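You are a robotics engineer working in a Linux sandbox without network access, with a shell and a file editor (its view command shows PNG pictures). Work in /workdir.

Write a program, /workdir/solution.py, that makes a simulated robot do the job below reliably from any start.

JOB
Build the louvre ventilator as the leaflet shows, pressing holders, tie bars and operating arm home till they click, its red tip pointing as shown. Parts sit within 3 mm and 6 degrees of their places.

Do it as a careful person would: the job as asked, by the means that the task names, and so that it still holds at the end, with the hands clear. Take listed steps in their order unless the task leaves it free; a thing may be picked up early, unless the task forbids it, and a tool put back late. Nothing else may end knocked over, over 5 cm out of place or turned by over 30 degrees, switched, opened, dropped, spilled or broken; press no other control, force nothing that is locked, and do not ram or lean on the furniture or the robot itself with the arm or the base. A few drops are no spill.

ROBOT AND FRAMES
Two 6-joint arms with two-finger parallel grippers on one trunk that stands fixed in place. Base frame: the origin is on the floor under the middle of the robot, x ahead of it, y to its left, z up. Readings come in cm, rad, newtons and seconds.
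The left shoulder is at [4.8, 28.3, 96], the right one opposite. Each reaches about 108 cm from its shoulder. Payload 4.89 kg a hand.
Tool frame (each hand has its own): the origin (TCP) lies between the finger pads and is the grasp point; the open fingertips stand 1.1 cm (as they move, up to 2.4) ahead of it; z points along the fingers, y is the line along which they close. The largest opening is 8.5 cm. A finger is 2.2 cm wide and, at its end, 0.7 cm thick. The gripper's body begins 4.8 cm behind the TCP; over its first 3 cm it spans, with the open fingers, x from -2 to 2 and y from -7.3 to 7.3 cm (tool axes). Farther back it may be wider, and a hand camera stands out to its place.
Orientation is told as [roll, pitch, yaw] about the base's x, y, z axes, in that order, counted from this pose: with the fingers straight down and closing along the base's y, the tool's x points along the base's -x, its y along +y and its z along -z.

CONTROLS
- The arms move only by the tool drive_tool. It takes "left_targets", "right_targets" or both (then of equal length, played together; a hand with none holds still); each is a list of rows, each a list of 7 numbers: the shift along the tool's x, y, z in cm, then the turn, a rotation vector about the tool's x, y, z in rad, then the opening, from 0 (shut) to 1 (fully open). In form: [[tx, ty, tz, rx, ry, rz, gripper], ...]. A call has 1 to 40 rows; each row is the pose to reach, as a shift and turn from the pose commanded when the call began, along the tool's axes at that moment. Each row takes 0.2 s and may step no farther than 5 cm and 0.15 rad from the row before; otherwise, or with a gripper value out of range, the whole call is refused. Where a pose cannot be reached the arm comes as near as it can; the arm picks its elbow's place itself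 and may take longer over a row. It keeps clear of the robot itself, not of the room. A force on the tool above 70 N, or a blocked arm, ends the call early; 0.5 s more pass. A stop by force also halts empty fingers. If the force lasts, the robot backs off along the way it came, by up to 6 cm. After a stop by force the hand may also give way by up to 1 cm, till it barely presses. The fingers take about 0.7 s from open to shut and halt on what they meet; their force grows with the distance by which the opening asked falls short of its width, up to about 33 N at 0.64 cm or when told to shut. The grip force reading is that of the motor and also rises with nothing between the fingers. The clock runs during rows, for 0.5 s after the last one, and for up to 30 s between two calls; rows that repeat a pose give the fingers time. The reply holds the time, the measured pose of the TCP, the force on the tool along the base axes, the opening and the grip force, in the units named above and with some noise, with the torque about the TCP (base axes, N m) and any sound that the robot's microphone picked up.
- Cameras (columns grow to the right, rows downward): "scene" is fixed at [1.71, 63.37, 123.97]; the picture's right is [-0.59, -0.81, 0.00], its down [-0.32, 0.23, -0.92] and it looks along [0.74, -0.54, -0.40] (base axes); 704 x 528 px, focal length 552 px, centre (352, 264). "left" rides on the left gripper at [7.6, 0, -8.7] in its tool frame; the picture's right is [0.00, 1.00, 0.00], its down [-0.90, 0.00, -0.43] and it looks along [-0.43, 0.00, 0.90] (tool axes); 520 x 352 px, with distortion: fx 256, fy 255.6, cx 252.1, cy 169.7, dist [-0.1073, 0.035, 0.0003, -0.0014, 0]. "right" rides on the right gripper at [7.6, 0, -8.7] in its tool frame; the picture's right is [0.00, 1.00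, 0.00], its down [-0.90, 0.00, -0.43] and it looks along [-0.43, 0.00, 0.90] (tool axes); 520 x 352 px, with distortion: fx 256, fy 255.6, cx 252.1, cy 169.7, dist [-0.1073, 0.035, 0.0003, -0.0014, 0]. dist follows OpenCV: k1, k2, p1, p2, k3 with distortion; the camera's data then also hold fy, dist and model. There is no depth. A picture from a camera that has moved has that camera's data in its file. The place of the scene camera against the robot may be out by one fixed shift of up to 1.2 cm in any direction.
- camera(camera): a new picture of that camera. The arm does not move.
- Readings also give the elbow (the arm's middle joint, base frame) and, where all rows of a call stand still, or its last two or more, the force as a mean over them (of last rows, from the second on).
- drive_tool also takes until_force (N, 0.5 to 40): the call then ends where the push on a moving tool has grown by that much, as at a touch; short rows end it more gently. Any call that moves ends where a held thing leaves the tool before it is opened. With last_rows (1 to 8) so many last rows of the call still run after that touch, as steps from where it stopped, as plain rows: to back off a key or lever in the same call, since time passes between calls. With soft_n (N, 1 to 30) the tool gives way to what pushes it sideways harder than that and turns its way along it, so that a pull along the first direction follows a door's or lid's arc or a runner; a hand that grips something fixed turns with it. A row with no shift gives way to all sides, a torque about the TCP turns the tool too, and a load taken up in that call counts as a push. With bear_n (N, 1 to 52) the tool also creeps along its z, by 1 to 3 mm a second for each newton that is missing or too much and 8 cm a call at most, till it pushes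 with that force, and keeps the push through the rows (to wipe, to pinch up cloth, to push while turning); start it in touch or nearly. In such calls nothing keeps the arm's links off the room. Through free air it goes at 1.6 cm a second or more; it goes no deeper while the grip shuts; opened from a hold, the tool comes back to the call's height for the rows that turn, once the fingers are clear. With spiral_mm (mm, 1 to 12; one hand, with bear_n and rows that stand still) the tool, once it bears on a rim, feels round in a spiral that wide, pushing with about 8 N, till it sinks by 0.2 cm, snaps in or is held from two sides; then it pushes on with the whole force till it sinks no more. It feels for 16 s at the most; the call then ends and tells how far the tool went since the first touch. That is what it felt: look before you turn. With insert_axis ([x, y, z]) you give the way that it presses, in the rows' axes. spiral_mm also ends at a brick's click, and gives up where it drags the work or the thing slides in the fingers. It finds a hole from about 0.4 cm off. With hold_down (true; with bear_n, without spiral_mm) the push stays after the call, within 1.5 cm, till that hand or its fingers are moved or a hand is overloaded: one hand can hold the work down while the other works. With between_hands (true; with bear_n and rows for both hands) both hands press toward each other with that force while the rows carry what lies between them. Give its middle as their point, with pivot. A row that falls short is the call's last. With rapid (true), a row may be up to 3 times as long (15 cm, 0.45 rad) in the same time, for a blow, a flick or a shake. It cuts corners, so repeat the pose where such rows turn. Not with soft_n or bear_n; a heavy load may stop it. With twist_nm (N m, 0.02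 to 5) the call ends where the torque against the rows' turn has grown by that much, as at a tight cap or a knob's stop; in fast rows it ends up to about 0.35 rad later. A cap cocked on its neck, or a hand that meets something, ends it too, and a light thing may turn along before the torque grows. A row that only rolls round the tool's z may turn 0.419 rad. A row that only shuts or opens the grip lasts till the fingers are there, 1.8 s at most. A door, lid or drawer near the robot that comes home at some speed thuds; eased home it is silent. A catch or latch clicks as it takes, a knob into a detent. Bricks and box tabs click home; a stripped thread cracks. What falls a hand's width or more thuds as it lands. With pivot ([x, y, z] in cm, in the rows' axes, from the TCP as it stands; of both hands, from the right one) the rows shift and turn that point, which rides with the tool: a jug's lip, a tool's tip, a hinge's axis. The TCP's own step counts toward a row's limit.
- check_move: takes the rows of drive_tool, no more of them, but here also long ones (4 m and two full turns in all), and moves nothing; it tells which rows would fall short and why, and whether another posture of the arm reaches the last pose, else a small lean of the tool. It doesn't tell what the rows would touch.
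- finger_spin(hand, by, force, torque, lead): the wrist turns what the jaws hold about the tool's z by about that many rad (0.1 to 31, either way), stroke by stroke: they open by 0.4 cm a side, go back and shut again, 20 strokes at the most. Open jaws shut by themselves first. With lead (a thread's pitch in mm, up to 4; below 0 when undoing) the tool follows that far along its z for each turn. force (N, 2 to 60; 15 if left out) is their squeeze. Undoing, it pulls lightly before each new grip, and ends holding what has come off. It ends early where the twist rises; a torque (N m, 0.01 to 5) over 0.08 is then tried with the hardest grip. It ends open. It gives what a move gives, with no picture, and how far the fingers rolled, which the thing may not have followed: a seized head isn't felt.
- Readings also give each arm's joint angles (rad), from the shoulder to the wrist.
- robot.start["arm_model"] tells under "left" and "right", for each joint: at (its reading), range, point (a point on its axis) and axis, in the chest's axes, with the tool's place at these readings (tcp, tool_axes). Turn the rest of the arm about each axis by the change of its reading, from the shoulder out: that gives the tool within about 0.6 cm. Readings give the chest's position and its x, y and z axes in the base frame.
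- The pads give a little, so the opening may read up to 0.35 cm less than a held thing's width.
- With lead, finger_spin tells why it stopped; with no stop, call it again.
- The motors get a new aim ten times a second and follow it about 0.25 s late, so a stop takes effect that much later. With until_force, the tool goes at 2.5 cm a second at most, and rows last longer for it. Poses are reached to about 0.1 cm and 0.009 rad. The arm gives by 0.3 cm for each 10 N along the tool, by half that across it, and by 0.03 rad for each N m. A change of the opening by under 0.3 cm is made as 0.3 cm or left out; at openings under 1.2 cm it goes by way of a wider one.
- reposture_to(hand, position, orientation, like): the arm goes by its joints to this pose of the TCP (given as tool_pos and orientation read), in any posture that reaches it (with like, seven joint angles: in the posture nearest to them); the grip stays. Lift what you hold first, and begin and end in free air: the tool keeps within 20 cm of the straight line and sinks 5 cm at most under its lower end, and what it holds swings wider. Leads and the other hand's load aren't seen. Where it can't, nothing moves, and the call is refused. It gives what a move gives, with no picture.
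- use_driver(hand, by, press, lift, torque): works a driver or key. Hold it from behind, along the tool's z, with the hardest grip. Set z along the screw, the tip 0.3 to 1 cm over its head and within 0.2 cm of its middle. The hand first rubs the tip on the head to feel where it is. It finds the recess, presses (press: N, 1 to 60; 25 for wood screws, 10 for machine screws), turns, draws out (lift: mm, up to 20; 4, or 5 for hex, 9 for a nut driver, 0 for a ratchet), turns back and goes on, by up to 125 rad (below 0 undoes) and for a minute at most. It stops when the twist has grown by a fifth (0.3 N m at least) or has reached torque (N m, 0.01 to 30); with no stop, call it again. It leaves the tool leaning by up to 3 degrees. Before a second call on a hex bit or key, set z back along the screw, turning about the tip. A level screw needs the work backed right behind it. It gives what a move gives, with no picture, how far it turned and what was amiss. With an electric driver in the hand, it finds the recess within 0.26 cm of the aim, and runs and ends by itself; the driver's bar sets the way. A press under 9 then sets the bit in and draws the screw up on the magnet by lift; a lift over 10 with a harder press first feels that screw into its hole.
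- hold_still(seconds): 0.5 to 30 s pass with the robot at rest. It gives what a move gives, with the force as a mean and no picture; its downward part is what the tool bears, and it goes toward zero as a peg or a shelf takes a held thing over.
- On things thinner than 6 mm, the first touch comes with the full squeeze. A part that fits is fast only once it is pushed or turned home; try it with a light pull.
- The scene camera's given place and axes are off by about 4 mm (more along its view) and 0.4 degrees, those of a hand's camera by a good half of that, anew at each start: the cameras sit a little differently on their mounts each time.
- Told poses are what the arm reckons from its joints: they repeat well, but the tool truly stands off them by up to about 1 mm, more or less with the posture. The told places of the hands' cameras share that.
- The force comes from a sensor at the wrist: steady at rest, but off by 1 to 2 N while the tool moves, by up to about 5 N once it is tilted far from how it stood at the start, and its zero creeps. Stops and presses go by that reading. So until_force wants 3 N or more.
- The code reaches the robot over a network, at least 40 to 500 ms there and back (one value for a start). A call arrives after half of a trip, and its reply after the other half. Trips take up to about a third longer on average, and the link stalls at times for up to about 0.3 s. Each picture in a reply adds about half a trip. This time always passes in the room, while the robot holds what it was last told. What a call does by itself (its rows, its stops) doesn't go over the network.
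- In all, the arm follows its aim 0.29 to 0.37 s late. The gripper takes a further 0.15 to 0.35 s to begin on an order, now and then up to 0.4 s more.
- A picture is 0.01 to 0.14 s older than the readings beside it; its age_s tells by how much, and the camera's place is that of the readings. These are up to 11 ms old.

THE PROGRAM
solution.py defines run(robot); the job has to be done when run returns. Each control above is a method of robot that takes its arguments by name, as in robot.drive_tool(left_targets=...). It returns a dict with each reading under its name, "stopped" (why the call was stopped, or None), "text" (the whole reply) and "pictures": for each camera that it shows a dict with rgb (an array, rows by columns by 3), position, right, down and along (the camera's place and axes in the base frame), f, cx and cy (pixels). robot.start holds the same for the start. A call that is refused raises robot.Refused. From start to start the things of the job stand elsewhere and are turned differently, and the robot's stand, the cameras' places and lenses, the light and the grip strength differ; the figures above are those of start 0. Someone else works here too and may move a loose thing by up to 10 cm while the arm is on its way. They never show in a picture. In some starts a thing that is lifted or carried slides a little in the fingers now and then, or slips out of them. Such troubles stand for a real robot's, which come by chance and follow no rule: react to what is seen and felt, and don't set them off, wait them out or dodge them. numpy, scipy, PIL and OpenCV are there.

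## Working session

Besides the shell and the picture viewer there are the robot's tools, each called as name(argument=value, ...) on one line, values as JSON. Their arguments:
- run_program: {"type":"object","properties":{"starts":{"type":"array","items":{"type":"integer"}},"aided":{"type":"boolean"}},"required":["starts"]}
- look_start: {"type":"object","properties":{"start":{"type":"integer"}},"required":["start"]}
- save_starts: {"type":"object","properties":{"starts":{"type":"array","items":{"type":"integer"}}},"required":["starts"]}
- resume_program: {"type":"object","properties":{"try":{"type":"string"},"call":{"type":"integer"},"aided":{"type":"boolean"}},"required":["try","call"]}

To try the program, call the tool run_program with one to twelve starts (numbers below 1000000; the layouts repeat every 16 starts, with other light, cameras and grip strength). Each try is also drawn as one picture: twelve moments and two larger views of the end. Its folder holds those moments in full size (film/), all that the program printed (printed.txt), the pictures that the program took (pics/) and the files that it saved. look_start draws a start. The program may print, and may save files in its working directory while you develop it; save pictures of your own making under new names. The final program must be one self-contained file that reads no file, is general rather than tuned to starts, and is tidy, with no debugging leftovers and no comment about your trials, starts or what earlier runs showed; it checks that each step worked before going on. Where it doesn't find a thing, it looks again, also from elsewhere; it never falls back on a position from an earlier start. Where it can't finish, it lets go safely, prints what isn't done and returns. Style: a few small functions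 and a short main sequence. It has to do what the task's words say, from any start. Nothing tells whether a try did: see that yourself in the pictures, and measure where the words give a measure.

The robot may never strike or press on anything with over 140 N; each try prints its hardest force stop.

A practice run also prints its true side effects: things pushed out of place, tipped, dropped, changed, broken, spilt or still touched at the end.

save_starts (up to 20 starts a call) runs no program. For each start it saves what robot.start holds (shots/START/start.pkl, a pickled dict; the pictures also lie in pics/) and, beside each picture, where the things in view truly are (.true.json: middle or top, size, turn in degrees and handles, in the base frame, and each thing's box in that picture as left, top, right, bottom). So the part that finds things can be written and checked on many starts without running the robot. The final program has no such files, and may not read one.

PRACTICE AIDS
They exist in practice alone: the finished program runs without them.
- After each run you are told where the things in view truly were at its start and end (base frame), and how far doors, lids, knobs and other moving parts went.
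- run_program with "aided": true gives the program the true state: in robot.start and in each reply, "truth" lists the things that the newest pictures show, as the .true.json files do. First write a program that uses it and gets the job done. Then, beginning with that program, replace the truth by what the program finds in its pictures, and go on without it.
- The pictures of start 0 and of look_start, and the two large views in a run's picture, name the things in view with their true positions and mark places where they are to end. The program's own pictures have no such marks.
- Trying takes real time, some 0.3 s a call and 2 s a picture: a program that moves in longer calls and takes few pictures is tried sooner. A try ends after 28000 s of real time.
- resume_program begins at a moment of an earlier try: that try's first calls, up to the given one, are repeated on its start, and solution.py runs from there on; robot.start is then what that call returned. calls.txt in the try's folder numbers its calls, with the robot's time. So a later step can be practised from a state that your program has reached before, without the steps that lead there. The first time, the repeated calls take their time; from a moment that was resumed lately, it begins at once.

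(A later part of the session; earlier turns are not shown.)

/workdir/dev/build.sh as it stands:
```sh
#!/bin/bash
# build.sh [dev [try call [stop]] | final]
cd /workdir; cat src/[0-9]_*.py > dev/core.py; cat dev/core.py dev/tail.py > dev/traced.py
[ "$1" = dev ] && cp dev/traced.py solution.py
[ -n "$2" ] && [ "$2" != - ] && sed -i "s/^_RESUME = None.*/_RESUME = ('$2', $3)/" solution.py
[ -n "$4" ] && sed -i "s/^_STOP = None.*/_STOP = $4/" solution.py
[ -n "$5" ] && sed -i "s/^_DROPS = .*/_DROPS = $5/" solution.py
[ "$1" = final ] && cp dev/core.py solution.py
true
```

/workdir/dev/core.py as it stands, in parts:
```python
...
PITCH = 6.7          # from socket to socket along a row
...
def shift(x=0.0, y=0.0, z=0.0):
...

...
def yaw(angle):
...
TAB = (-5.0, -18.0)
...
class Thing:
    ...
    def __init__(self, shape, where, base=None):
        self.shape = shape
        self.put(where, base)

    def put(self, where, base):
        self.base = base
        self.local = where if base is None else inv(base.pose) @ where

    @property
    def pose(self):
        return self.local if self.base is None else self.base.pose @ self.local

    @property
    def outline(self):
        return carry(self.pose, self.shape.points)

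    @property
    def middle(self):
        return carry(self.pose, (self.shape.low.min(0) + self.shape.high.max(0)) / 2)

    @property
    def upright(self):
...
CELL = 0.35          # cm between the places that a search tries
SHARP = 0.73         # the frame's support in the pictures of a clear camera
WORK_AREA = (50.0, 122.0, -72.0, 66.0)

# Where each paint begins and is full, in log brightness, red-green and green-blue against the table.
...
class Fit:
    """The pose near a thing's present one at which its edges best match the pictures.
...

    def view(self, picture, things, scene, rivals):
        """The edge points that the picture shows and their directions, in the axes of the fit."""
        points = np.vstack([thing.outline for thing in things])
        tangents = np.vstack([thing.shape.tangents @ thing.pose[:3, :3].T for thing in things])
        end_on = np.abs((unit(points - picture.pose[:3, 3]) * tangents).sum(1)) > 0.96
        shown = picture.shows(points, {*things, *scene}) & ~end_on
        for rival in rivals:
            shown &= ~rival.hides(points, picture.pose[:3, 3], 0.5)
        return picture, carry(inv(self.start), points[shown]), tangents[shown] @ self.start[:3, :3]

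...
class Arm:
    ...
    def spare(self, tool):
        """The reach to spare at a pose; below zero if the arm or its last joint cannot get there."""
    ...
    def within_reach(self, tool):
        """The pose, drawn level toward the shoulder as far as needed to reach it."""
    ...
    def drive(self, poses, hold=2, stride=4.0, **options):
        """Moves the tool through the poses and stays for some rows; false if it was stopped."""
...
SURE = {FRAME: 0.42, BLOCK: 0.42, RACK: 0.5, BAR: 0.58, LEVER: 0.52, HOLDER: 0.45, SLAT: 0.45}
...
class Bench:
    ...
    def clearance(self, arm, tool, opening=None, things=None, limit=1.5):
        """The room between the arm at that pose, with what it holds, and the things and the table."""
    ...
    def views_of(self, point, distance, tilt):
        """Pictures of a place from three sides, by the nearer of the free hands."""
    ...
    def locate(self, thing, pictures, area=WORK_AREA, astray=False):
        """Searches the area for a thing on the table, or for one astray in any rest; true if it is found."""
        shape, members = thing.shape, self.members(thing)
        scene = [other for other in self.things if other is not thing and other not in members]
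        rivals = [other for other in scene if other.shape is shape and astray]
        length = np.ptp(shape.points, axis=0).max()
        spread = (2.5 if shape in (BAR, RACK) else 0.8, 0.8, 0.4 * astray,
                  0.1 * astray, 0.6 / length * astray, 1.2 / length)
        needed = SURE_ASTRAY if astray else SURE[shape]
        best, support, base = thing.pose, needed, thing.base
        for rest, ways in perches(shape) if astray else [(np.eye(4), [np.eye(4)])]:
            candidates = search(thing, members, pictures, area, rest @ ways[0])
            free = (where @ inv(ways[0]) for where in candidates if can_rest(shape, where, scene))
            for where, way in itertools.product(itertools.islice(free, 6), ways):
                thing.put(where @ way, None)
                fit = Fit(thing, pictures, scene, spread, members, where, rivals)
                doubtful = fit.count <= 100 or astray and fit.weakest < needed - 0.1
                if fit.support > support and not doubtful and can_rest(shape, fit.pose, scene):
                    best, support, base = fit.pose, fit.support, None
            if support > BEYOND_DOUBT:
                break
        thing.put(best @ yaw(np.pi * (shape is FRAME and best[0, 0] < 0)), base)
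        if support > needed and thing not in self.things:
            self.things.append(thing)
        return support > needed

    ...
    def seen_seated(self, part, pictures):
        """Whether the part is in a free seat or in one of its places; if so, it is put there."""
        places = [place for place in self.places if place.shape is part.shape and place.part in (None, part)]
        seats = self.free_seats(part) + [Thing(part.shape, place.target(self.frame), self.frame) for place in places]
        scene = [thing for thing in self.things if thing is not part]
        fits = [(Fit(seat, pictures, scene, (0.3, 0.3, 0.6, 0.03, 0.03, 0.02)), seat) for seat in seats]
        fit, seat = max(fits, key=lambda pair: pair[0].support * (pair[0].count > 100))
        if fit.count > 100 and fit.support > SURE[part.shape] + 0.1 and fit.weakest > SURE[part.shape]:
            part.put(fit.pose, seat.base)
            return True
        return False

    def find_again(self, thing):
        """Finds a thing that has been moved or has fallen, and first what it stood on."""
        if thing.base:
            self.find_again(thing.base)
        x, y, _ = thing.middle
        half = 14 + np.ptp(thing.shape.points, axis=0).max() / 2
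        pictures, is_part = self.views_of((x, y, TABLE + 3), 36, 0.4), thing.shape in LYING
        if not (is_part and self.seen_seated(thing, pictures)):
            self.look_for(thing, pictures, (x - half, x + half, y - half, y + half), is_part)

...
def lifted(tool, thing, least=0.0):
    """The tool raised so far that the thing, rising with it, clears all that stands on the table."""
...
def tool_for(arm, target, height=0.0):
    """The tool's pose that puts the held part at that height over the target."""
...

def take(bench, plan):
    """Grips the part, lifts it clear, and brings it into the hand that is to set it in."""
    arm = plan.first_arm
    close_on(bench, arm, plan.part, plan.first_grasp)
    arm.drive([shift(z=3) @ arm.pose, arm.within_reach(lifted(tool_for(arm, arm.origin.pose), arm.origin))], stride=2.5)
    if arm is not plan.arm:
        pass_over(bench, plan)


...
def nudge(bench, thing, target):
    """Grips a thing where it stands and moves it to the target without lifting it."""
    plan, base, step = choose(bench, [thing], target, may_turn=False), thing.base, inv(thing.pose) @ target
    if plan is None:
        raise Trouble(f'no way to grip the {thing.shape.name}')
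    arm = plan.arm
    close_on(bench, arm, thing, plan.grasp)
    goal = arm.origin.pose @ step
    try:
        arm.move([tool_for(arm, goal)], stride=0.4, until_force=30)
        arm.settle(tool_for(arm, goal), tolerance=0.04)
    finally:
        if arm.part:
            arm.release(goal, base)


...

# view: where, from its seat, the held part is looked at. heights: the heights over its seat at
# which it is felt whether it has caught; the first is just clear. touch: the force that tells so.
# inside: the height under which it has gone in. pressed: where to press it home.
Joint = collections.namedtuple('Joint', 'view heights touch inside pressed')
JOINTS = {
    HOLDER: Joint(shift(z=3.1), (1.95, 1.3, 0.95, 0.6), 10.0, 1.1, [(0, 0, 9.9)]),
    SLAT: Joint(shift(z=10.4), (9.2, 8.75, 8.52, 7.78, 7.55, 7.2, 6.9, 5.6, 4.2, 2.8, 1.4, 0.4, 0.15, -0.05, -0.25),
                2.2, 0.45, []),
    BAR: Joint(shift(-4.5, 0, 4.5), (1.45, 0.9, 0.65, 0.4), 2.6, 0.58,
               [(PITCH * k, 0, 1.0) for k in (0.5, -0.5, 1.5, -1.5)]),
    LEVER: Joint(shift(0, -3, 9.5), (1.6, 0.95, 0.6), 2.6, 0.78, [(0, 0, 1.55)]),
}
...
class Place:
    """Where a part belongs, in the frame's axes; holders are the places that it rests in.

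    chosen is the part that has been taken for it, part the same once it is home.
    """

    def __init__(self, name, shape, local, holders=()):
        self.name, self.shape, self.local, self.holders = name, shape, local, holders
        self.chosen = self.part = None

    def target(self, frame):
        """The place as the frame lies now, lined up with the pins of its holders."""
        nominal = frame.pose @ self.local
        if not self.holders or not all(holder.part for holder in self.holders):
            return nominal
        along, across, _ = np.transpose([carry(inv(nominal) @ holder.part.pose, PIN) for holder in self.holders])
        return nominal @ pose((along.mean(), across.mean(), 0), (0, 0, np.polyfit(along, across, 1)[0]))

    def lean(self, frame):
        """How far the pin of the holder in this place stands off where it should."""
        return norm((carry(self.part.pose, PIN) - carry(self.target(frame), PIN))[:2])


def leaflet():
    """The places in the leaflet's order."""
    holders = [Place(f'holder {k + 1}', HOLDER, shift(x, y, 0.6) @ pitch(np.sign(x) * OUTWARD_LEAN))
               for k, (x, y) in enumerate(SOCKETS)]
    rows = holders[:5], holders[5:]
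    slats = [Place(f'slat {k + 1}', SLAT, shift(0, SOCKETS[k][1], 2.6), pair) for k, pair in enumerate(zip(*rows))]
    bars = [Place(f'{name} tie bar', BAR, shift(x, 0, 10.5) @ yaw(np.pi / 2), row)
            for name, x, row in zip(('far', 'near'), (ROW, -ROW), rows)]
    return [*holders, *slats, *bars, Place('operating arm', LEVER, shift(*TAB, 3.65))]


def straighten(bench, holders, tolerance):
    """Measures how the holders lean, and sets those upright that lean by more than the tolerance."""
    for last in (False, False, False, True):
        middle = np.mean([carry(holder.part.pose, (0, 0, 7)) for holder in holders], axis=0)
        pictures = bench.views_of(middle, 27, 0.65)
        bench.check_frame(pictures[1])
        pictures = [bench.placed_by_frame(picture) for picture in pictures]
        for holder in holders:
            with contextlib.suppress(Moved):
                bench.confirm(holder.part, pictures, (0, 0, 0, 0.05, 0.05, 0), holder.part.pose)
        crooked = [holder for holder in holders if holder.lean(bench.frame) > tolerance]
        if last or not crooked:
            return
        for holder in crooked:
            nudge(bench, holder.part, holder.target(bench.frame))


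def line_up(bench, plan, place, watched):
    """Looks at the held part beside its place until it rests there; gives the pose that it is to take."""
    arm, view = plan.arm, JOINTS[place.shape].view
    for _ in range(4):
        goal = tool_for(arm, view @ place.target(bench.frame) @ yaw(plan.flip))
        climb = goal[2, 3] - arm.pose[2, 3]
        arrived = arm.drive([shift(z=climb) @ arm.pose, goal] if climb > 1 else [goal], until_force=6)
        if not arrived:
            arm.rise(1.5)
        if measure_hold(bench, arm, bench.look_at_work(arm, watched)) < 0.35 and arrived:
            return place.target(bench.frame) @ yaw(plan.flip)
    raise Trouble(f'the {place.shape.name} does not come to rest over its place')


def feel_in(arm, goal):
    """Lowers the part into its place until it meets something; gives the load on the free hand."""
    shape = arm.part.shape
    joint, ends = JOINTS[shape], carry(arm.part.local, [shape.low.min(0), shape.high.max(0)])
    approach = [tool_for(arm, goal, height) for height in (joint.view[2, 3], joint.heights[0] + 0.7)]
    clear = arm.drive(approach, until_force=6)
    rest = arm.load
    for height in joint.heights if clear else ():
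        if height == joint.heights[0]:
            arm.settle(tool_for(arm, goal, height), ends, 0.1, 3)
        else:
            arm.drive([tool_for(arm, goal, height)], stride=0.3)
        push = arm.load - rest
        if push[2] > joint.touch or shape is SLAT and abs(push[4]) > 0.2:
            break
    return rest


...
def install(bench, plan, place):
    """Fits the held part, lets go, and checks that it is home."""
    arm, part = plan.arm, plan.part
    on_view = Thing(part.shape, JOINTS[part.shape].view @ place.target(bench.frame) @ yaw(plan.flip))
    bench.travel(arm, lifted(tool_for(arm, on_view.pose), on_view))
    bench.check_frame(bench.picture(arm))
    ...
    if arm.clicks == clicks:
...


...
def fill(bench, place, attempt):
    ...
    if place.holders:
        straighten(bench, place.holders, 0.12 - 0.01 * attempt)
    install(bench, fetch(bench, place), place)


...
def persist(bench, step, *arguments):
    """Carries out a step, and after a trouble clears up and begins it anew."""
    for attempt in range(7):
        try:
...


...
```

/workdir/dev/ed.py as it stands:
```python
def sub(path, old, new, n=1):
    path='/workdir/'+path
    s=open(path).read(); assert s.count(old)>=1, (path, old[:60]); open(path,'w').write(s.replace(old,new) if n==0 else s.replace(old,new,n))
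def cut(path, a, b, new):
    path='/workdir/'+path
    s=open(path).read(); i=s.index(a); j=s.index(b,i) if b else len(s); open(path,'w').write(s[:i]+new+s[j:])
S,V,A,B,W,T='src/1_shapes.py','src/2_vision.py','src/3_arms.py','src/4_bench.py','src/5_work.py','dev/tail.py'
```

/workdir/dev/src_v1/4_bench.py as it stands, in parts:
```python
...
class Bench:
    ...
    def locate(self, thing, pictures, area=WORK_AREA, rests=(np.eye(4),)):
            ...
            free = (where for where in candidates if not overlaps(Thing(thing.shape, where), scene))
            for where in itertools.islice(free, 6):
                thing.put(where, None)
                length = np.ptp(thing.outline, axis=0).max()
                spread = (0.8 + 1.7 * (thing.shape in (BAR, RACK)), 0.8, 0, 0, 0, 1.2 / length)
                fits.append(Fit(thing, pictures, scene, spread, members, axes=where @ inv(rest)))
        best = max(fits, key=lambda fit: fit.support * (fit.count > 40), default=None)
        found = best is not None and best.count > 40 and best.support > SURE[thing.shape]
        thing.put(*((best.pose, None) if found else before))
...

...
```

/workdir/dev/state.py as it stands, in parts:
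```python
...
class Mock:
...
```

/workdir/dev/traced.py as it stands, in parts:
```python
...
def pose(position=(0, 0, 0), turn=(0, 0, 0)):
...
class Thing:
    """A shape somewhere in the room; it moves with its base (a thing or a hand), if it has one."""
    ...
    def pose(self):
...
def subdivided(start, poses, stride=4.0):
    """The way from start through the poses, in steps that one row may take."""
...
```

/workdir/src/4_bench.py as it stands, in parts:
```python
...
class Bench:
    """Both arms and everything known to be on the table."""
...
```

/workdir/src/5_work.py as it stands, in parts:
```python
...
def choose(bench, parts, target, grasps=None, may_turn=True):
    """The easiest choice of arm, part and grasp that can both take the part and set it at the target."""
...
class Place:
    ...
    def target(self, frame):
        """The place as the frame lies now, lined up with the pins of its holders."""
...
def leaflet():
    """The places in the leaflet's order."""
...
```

```bash
cd /workdir/dev && python - <<'EOF'
from ed import *
# evidence
sub(V, '''SHARP = 0.73         # the frame's support in the pictures of a clear camera
''', '''SHARP = 0.73         # the frame's support in the pictures of a clear camera
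CHANCE = 0.3         # the support that edges get where there are none
''')
sub(V, '''    def view(self, picture, things, scene, rivals):''', '''    @property
    def evidence(self):
        """How much the edges match in all; this tells apart two rests that differ only in a few of them."""
        return self.count * (self.support - CHANCE)

    def view(self, picture, things, scene, rivals):''')
sub(B, '''            for where, way in itertools.product(itertools.islice(free, 6), ways):
                thing.put(where @ way, None)
                fit = Fit(thing, pictures, scene, spread, members, where, rivals)
''', '''            for where in itertools.islice(free, 6):
                fits = []
                for way in ways:
                    thing.put(where @ way, None)
                    fits.append(Fit(thing, pictures, scene, spread, members, where, rivals))
                fit = max(fits, key=lambda fit: fit.evidence)
''')
cut(B, '''        fits = [(Fit(seat, pictures, scene, (0.3, 0.3, 0.6''', '''    def find_again''', '''        fits = {seat: Fit(seat, pictures, scene, (0.3, 0.3, 0.6, 0.03, 0.03, 0.02)) for seat in seats}
        likely = [seat for seat, fit in fits.items()
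                  if fit.count > 100 and min(fit.support - 0.1, fit.weakest) > SURE[part.shape]]
        if likely:
            seat = max(likely, key=lambda seat: fits[seat].evidence)
            part.put(fits[seat].pose, seat.base)
        return bool(likely)

''')
# lean views
sub(W, 'bench.views_of(middle, 27, 0.65)', 'bench.views_of(middle, 27, 0.85)')
# low way in
sub(W, '''def take(bench, plan):''', '''def way_up(bench, arm):
    """Poses that lift the held part clear; one that lay near the table's edge is first carried in low."""
    low, inward = shift(z=3) @ arm.pose, 0
    while arm.origin.base is None and arm.part.middle[0] + inward < bench.frame.middle[0] - 4:
        step = shift(inward + 1) @ low
        if arm.spare(step) < 3 or bench.clearance(arm, step) < 0.7:
            break
        inward += 1
    high = lifted(tool_for(arm, arm.origin.pose), arm.origin)
    return [low, shift(inward) @ low][:1 + bool(inward)] + [arm.within_reach(shift(inward) @ high)]


def take(bench, plan):''')
sub(W, '''    arm.drive([shift(z=3) @ arm.pose, arm.within_reach(lifted(tool_for(arm, arm.origin.pose), arm.origin))], stride=2.5)
''', '''    arm.drive(way_up(bench, arm), stride=2.5)
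''')
# view beside the place
sub(W, '''# view: where, from its seat, the held part is looked at. heights: the heights over its seat at
# which it is felt whether it has caught; the first is just clear. touch: the force that tells so.
''', '''# view: the height over its seat at which the held part is looked at. heights: those at which
# it is felt whether it has caught; the first is just clear. touch: the force that tells so.
''')
sub(W, 'Joint(shift(z=3.1),', 'Joint(3.1,')
sub(W, '''Joint(shift(z=10.4), (9.2, 8.75, 8.52, 7.78, 7.55, 7.2, 6.9, 5.6, 4.2, 2.8, 1.4, 0.4, 0.15, -0.05, -0.25),
''', '''Joint(10.4, (9.2, 8.75, 8.52, 7.78, 7.55, 7.2, 6.9, 5.6, 4.2, 2.8, 1.4, 0.4, 0.15, -0.05, -0.25),
''')
sub(W, '''Joint(shift(-4.5, 0, 4.5), (1.45, 0.9, 0.65, 0.4), 2.6, 0.58,
               [(PITCH''', '''Joint(4.5, (1.45, 0.9, 0.65, 0.4), 2.6, 0.58, [(PITCH''')
sub(W, 'Joint(shift(0, -3, 9.5),', 'Joint(9.5,')
sub(W, '''    chosen is the part that has been taken for it, part the same once it is home.
''', '''    aside tells how far beside it the held part is looked at.
    chosen is the part that has been taken for it, part the same once it is home.
''')
sub(W, '''local, holders=()):
        self.name, self.shape, self.local, self.holders = name, shape, local, holders
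''', '''local, holders=(), aside=(0, 0)):
        self.name, self.shape, self.local, self.holders = name, shape, local, holders
        self.view = shift(*aside, JOINTS[shape].view)
''')
sub(W, '''yaw(np.pi / 2), row)
''', '''yaw(np.pi / 2), row, (-0.4 * x, 0))
''')
sub(W, '''shift(*TAB, 3.65))]''', '''shift(*TAB, 3.65), aside=(0, -3))]''')
sub(W, '''    arm, view = plan.arm, JOINTS[place.shape].view
    for _ in range(4):
        goal = tool_for(arm, view @''', '''    arm = plan.arm
    for _ in range(4):
        goal = tool_for(arm, place.view @''')
sub(W, 'joint.view[2, 3]', 'joint.view')
sub(W, 'JOINTS[part.shape].view @ place.target', 'place.view @ place.target')
sub(T, 'JOINTS[part.shape].view @ place.target', 'place.view @ place.target')
sub(W, 'for attempt in range(7):', 'for attempt in range(10):')
sub(W, '0.12 - 0.01 * attempt', '0.12 - 0.005 * attempt')
EOF
cd .. && dev/build.sh dev && python -c "
import solution" && awk 'length>120' dev/core.py; grep -n "\.view\b" dev/core.py; python -m pyflakes dev/core.py 2>&1 | head; sed -n 1,40p dev/c_.py
```

```text
337:        self.views = [view for view in (self.view(picture, [thing, *members], scene, rivals) for picture in pictures)
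1292:        self.view = shift(*aside, JOINTS[shape].view)
1340:        goal = tool_for(arm, place.view @ place.target(bench.frame) @ yaw(plan.flip))
1354:    approach = [tool_for(arm, goal, height) for height in (joint.view, joint.heights[0] + 0.7)]
1429:    on_view = Thing(part.shape, place.view @ place.target(bench.frame) @ yaw(plan.flip))
python3.13: No module named pyflakes
import state as S, core, core_old, pickle, time, numpy as np
from state import p6
def load(m,tr,call):
    d=pickle.load(open(f'/workdir/runs/{tr}/states.pkl','rb'))[call]
    SH={s.name:s for s in (m.FRAME,m.HOLDER,m.SLAT,m.BAR,m.LEVER,m.BLOCK,m.RACK)}
    places=m.leaflet(); b=m.Bench(S.Mock(),places)
    b.things=[m.Thing(SH[n],T) for n,T,_ in d['things']]
    for t,(_,_,k) in zip(b.things,d['things']): t.base=None if k is None else b.things[k]
    b.frame,b.far_limit=b.things[d['frame']],d['far']
    for p,k in zip(places,d['parts']): p.part=None if k is None else b.things[k]
    return b,places
same=diff=0; T=[0,0]
import glob
for tr in [f.split('/')[-1] for f in sorted(glob.glob('/workdir/runs/035_*'))]+['026_start21','026_start22','027_start33']:
    for call in sorted(pickle.load(open(f'/workdir/runs/{tr}/states.pkl','rb'))):
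        out=[]
        for i,m in enumerate((core_old,core)):
            b,places=load(m,tr,call); place=next(p for p in places if not p.part); t0=time.process_time()
            p=m.choose(b,[t for t in b.things if t.shape is place.shape and t.base is not b.frame],place.target(b.frame)); T[i]+=time.process_time()-t0
            out.append(p and (p.arm.name,b.things.index(p.part),p.grasp.hold.round(3).tolist(),p.flip))
        if out[0]==out[1]: same+=1
        else: diff+=1; print(tr,call,place.name,[o and (o[0],o[1],np.round(np.array(o[2])[:3,3],1)) for o in out])
print(same,diff,T)
```

```bash
cd /workdir/dev && python - <<'EOF'
from ed import *
sub(W, '''    return [low, shift(inward) @ low][:1 + bool(inward)] + [arm.within_reach(shift(inward) @ high)]
''', '''    return [low, shift(inward) @ low, arm.within_reach(shift(inward) @ high)]
''')
EOF
./build.sh dev && cat > g_.py <<'EOF'
import state as S, core as m, pickle, glob, numpy as np
np.set_printoptions(precision=1,suppress=True)
def load(tr,call):
    d=pickle.load(open(f'/workdir/runs/{tr}/states.pkl','rb'))[call]
    SH={s.name:s for s in (m.FRAME,m.HOLDER,m.SLAT,m.BAR,m.LEVER,m.BLOCK,m.RACK)}
    places=m.leaflet(); b=m.Bench(S.Mock(),places)
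    b.things=[m.Thing(SH[n],T) for n,T,_ in d['things']]
    for t,(_,_,k) in zip(b.things,d['things']): t.base=None if k is None else b.things[k]
    b.frame,b.far_limit=b.things[d['frame']],d['far']
    for p,k in zip(places,d['parts']): p.part=None if k is None else b.things[k]
    return b,places
seen=set()
for f in sorted(glob.glob('/workdir/runs/03[59]_*')+glob.glob('/workdir/runs/040_*')):
    tr=f.split('/')[-1]; lay=int(tr.split('start')[1])%16
    if lay in seen: continue
    seen.add(lay)
    for call in sorted(pickle.load(open(f+'/states.pkl','rb')))[-3:]:
        b,places=load(tr,call); place=next(p for p in places if not p.part)
        plan=m.choose(b,[t for t in b.things if t.shape is place.shape and t.base is not b.frame],place.target(b.frame))
        if not plan: print(lay,place.name,'no plan'); continue
        arm,part=plan.first_arm,plan.part
        arm.pose=part.pose@plan.first_grasp.hold; arm.width=plan.first_grasp.width
        arm.part,arm.origin=part,m.Thing(part.shape,part.pose,part.base); part.put(part.pose,arm)
        w=m.way_up(b,arm)
        if place.shape is m.LEVER or w[1][0,3]>w[0][0,3]:
            print(lay,place.name,'frame',b.frame.middle[:2],'part',part.middle[:2],'inward',round(w[1][0,3]-w[0][0,3]),'wanted',round(b.frame.middle[0]-4-part.middle[0]),'min room',round(min(b.clearance(arm,t) for t in m.subdivided(w[0],w[1:],0.5)),2))
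EOF
python g_.py
```

```text
0 operating arm frame [77.  10.1] part [ 59.  -10.3] inward 1 wanted 14 min room 1.03
3 operating arm frame [77.8 -5.2] part [ 66.7 -31.5] inward 8 wanted 7 min room 0.9
6 operating arm frame [77.8 15. ] part [ 68.7 -12. ] inward 6 wanted 5 min room 0.9
7 operating arm frame [77.8  0.1] part [ 65.  -33.4] inward 9 wanted 9 min room 1.29
8 operating arm frame [76.9  5. ] part [ 61.8 -22.5] inward 12 wanted 11 min room 0.9
9 operating arm frame [76.9  0.2] part [ 62.9 -28.1] inward 11 wanted 10 min room 0.9
10 operating arm frame [77.7 10.1] part [ 70.4 -16.2] inward 4 wanted 3 min room 1.5
11 operating arm frame [76.9 -4.9] part [ 71.3 -58.1] inward 2 wanted 2 min room 1.5
12 operating arm frame [76.9  5. ] part [ 64.3 -24.4] inward 9 wanted 9 min room 0.9
13 operating arm frame [77.  5.] part [ 64.  -44.3] inward 0 wanted 9 min room 1.5
14 operating arm frame [77.1  5. ] part [ 62.2 -23.6] inward 11 wanted 11 min room 0.9
15 operating arm frame [82.7 10. ] part [ 72.7 -21.2] inward 7 wanted 6 min room 0.9
1 operating arm frame [77.  5.] part [ 60.4 -24.9] inward 13 wanted 13 min room 0.98
2 operating arm frame [77.  0.] part [ 65.  -26.3] inward 8 wanted 8 min room 0.9
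4 operating arm frame [76.9 -5. ] part [ 61.7 -30.4] inward 12 wanted 11 min room 0.9
5 operating arm frame [76.9 -0. ] part [ 62.9 -28.1] inward 11 wanted 10 min room 0.9
```

```bash
cd /workdir/dev && python - <<'EOF'
from ed import *
cut(W, 'def way_up(bench, arm):', 'def take(bench, plan):', '''def way_up(bench, arm):
    """Poses that lift the held part clear; one that lay near the table's edge is first carried in low."""
    way, offset = [shift(z=3) @ arm.pose], arm.part.middle - bench.frame.middle
    for _ in np.arange(offset[0], -5, 2) if arm.origin.base is None else ():
        steps = shift(2) @ way[-1], shift(y=2 * np.sign(offset[1])) @ way[-1]
        way += [step for step in steps if arm.spare(step) > 0 and bench.clearance(arm, step) > 0.7][:1]
    high = lifted(tool_for(arm, arm.origin.pose), arm.origin)
    return [*way, arm.within_reach(way[-1] @ inv(way[0]) @ high)]


''')
sub('dev/g_.py', "if place.shape is m.LEVER or w[1][0,3]>w[0][0,3]:", "if place.shape is m.LEVER or len(w)>2:")
sub('dev/g_.py', "round(w[1][0,3]-w[0][0,3])", "(w[-1]-w[0])[:3,3]")
EOF
./build.sh dev && python g_.py
```

```text
0 operating arm frame [77.  10.1] part [ 59.  -10.3] inward [10. -4. 10.] wanted 14 min room 0.86
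3 operating arm frame [77.8 -5.2] part [ 66.7 -31.5] inward [ 8.  0. 10.] wanted 7 min room 0.9
6 operating arm frame [77.8 15. ] part [ 68.7 -12. ] inward [ 6.  0. 10.] wanted 5 min room 0.9
7 operating arm frame [77.8  0.1] part [ 65.  -33.4] inward [ 8.  0. 10.] wanted 9 min room 1.5
8 operating arm frame [76.9  5. ] part [ 61.8 -22.5] inward [12.  0. 10.] wanted 11 min room 0.9
9 operating arm frame [76.9  0.2] part [ 62.9 -28.1] inward [10.  0. 10.] wanted 10 min room 0.9
10 operating arm frame [77.7 10.1] part [ 70.4 -16.2] inward [ 4. -0. 10.] wanted 3 min room 1.5
11 operating arm frame [76.9 -4.9] part [ 71.3 -58.1] inward [ 2.  0. 10.] wanted 2 min room 1.5
12 operating arm frame [76.9  5. ] part [ 64.3 -24.4] inward [ 8. -0. 10.] wanted 9 min room 0.9
13 operating arm frame [77.  5.] part [ 64.  -44.3] inward [ 8.  0. 10.] wanted 9 min room 1.5
14 operating arm frame [77.1  5. ] part [ 62.2 -23.6] inward [10. -0. 10.] wanted 11 min room 0.9
15 operating arm frame [82.7 10. ] part [ 72.7 -21.2] inward [ 6.  0. 10.] wanted 6 min room 0.9
1 operating arm frame [77.  5.] part [ 60.4 -24.9] inward [12.  0. 10.] wanted 13 min room 0.98
2 operating arm frame [77.  0.] part [ 65.  -26.3] inward [ 8.  0. 10.] wanted 8 min room 0.9
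4 operating arm frame [76.9 -5. ] part [ 61.7 -30.4] inward [12.  0. 10.] wanted 11 min room 0.9
5 operating arm frame [76.9 -0. ] part [ 62.9 -28.1] inward [10.  0. 10.] wanted 10 min room 0.98
```

```bash
cd /workdir && dev/build.sh dev - - None "[('operating arm', 0.3, 0, 0)]" && grep -n '^_DROPS\|^_STOP\|^_RESUME' solution.py
```

```text
1663:_RESUME = None  # RESUME
1664:_STOP = None
1665:_DROPS = [('operating arm', 0.3, 0, 0)]
```

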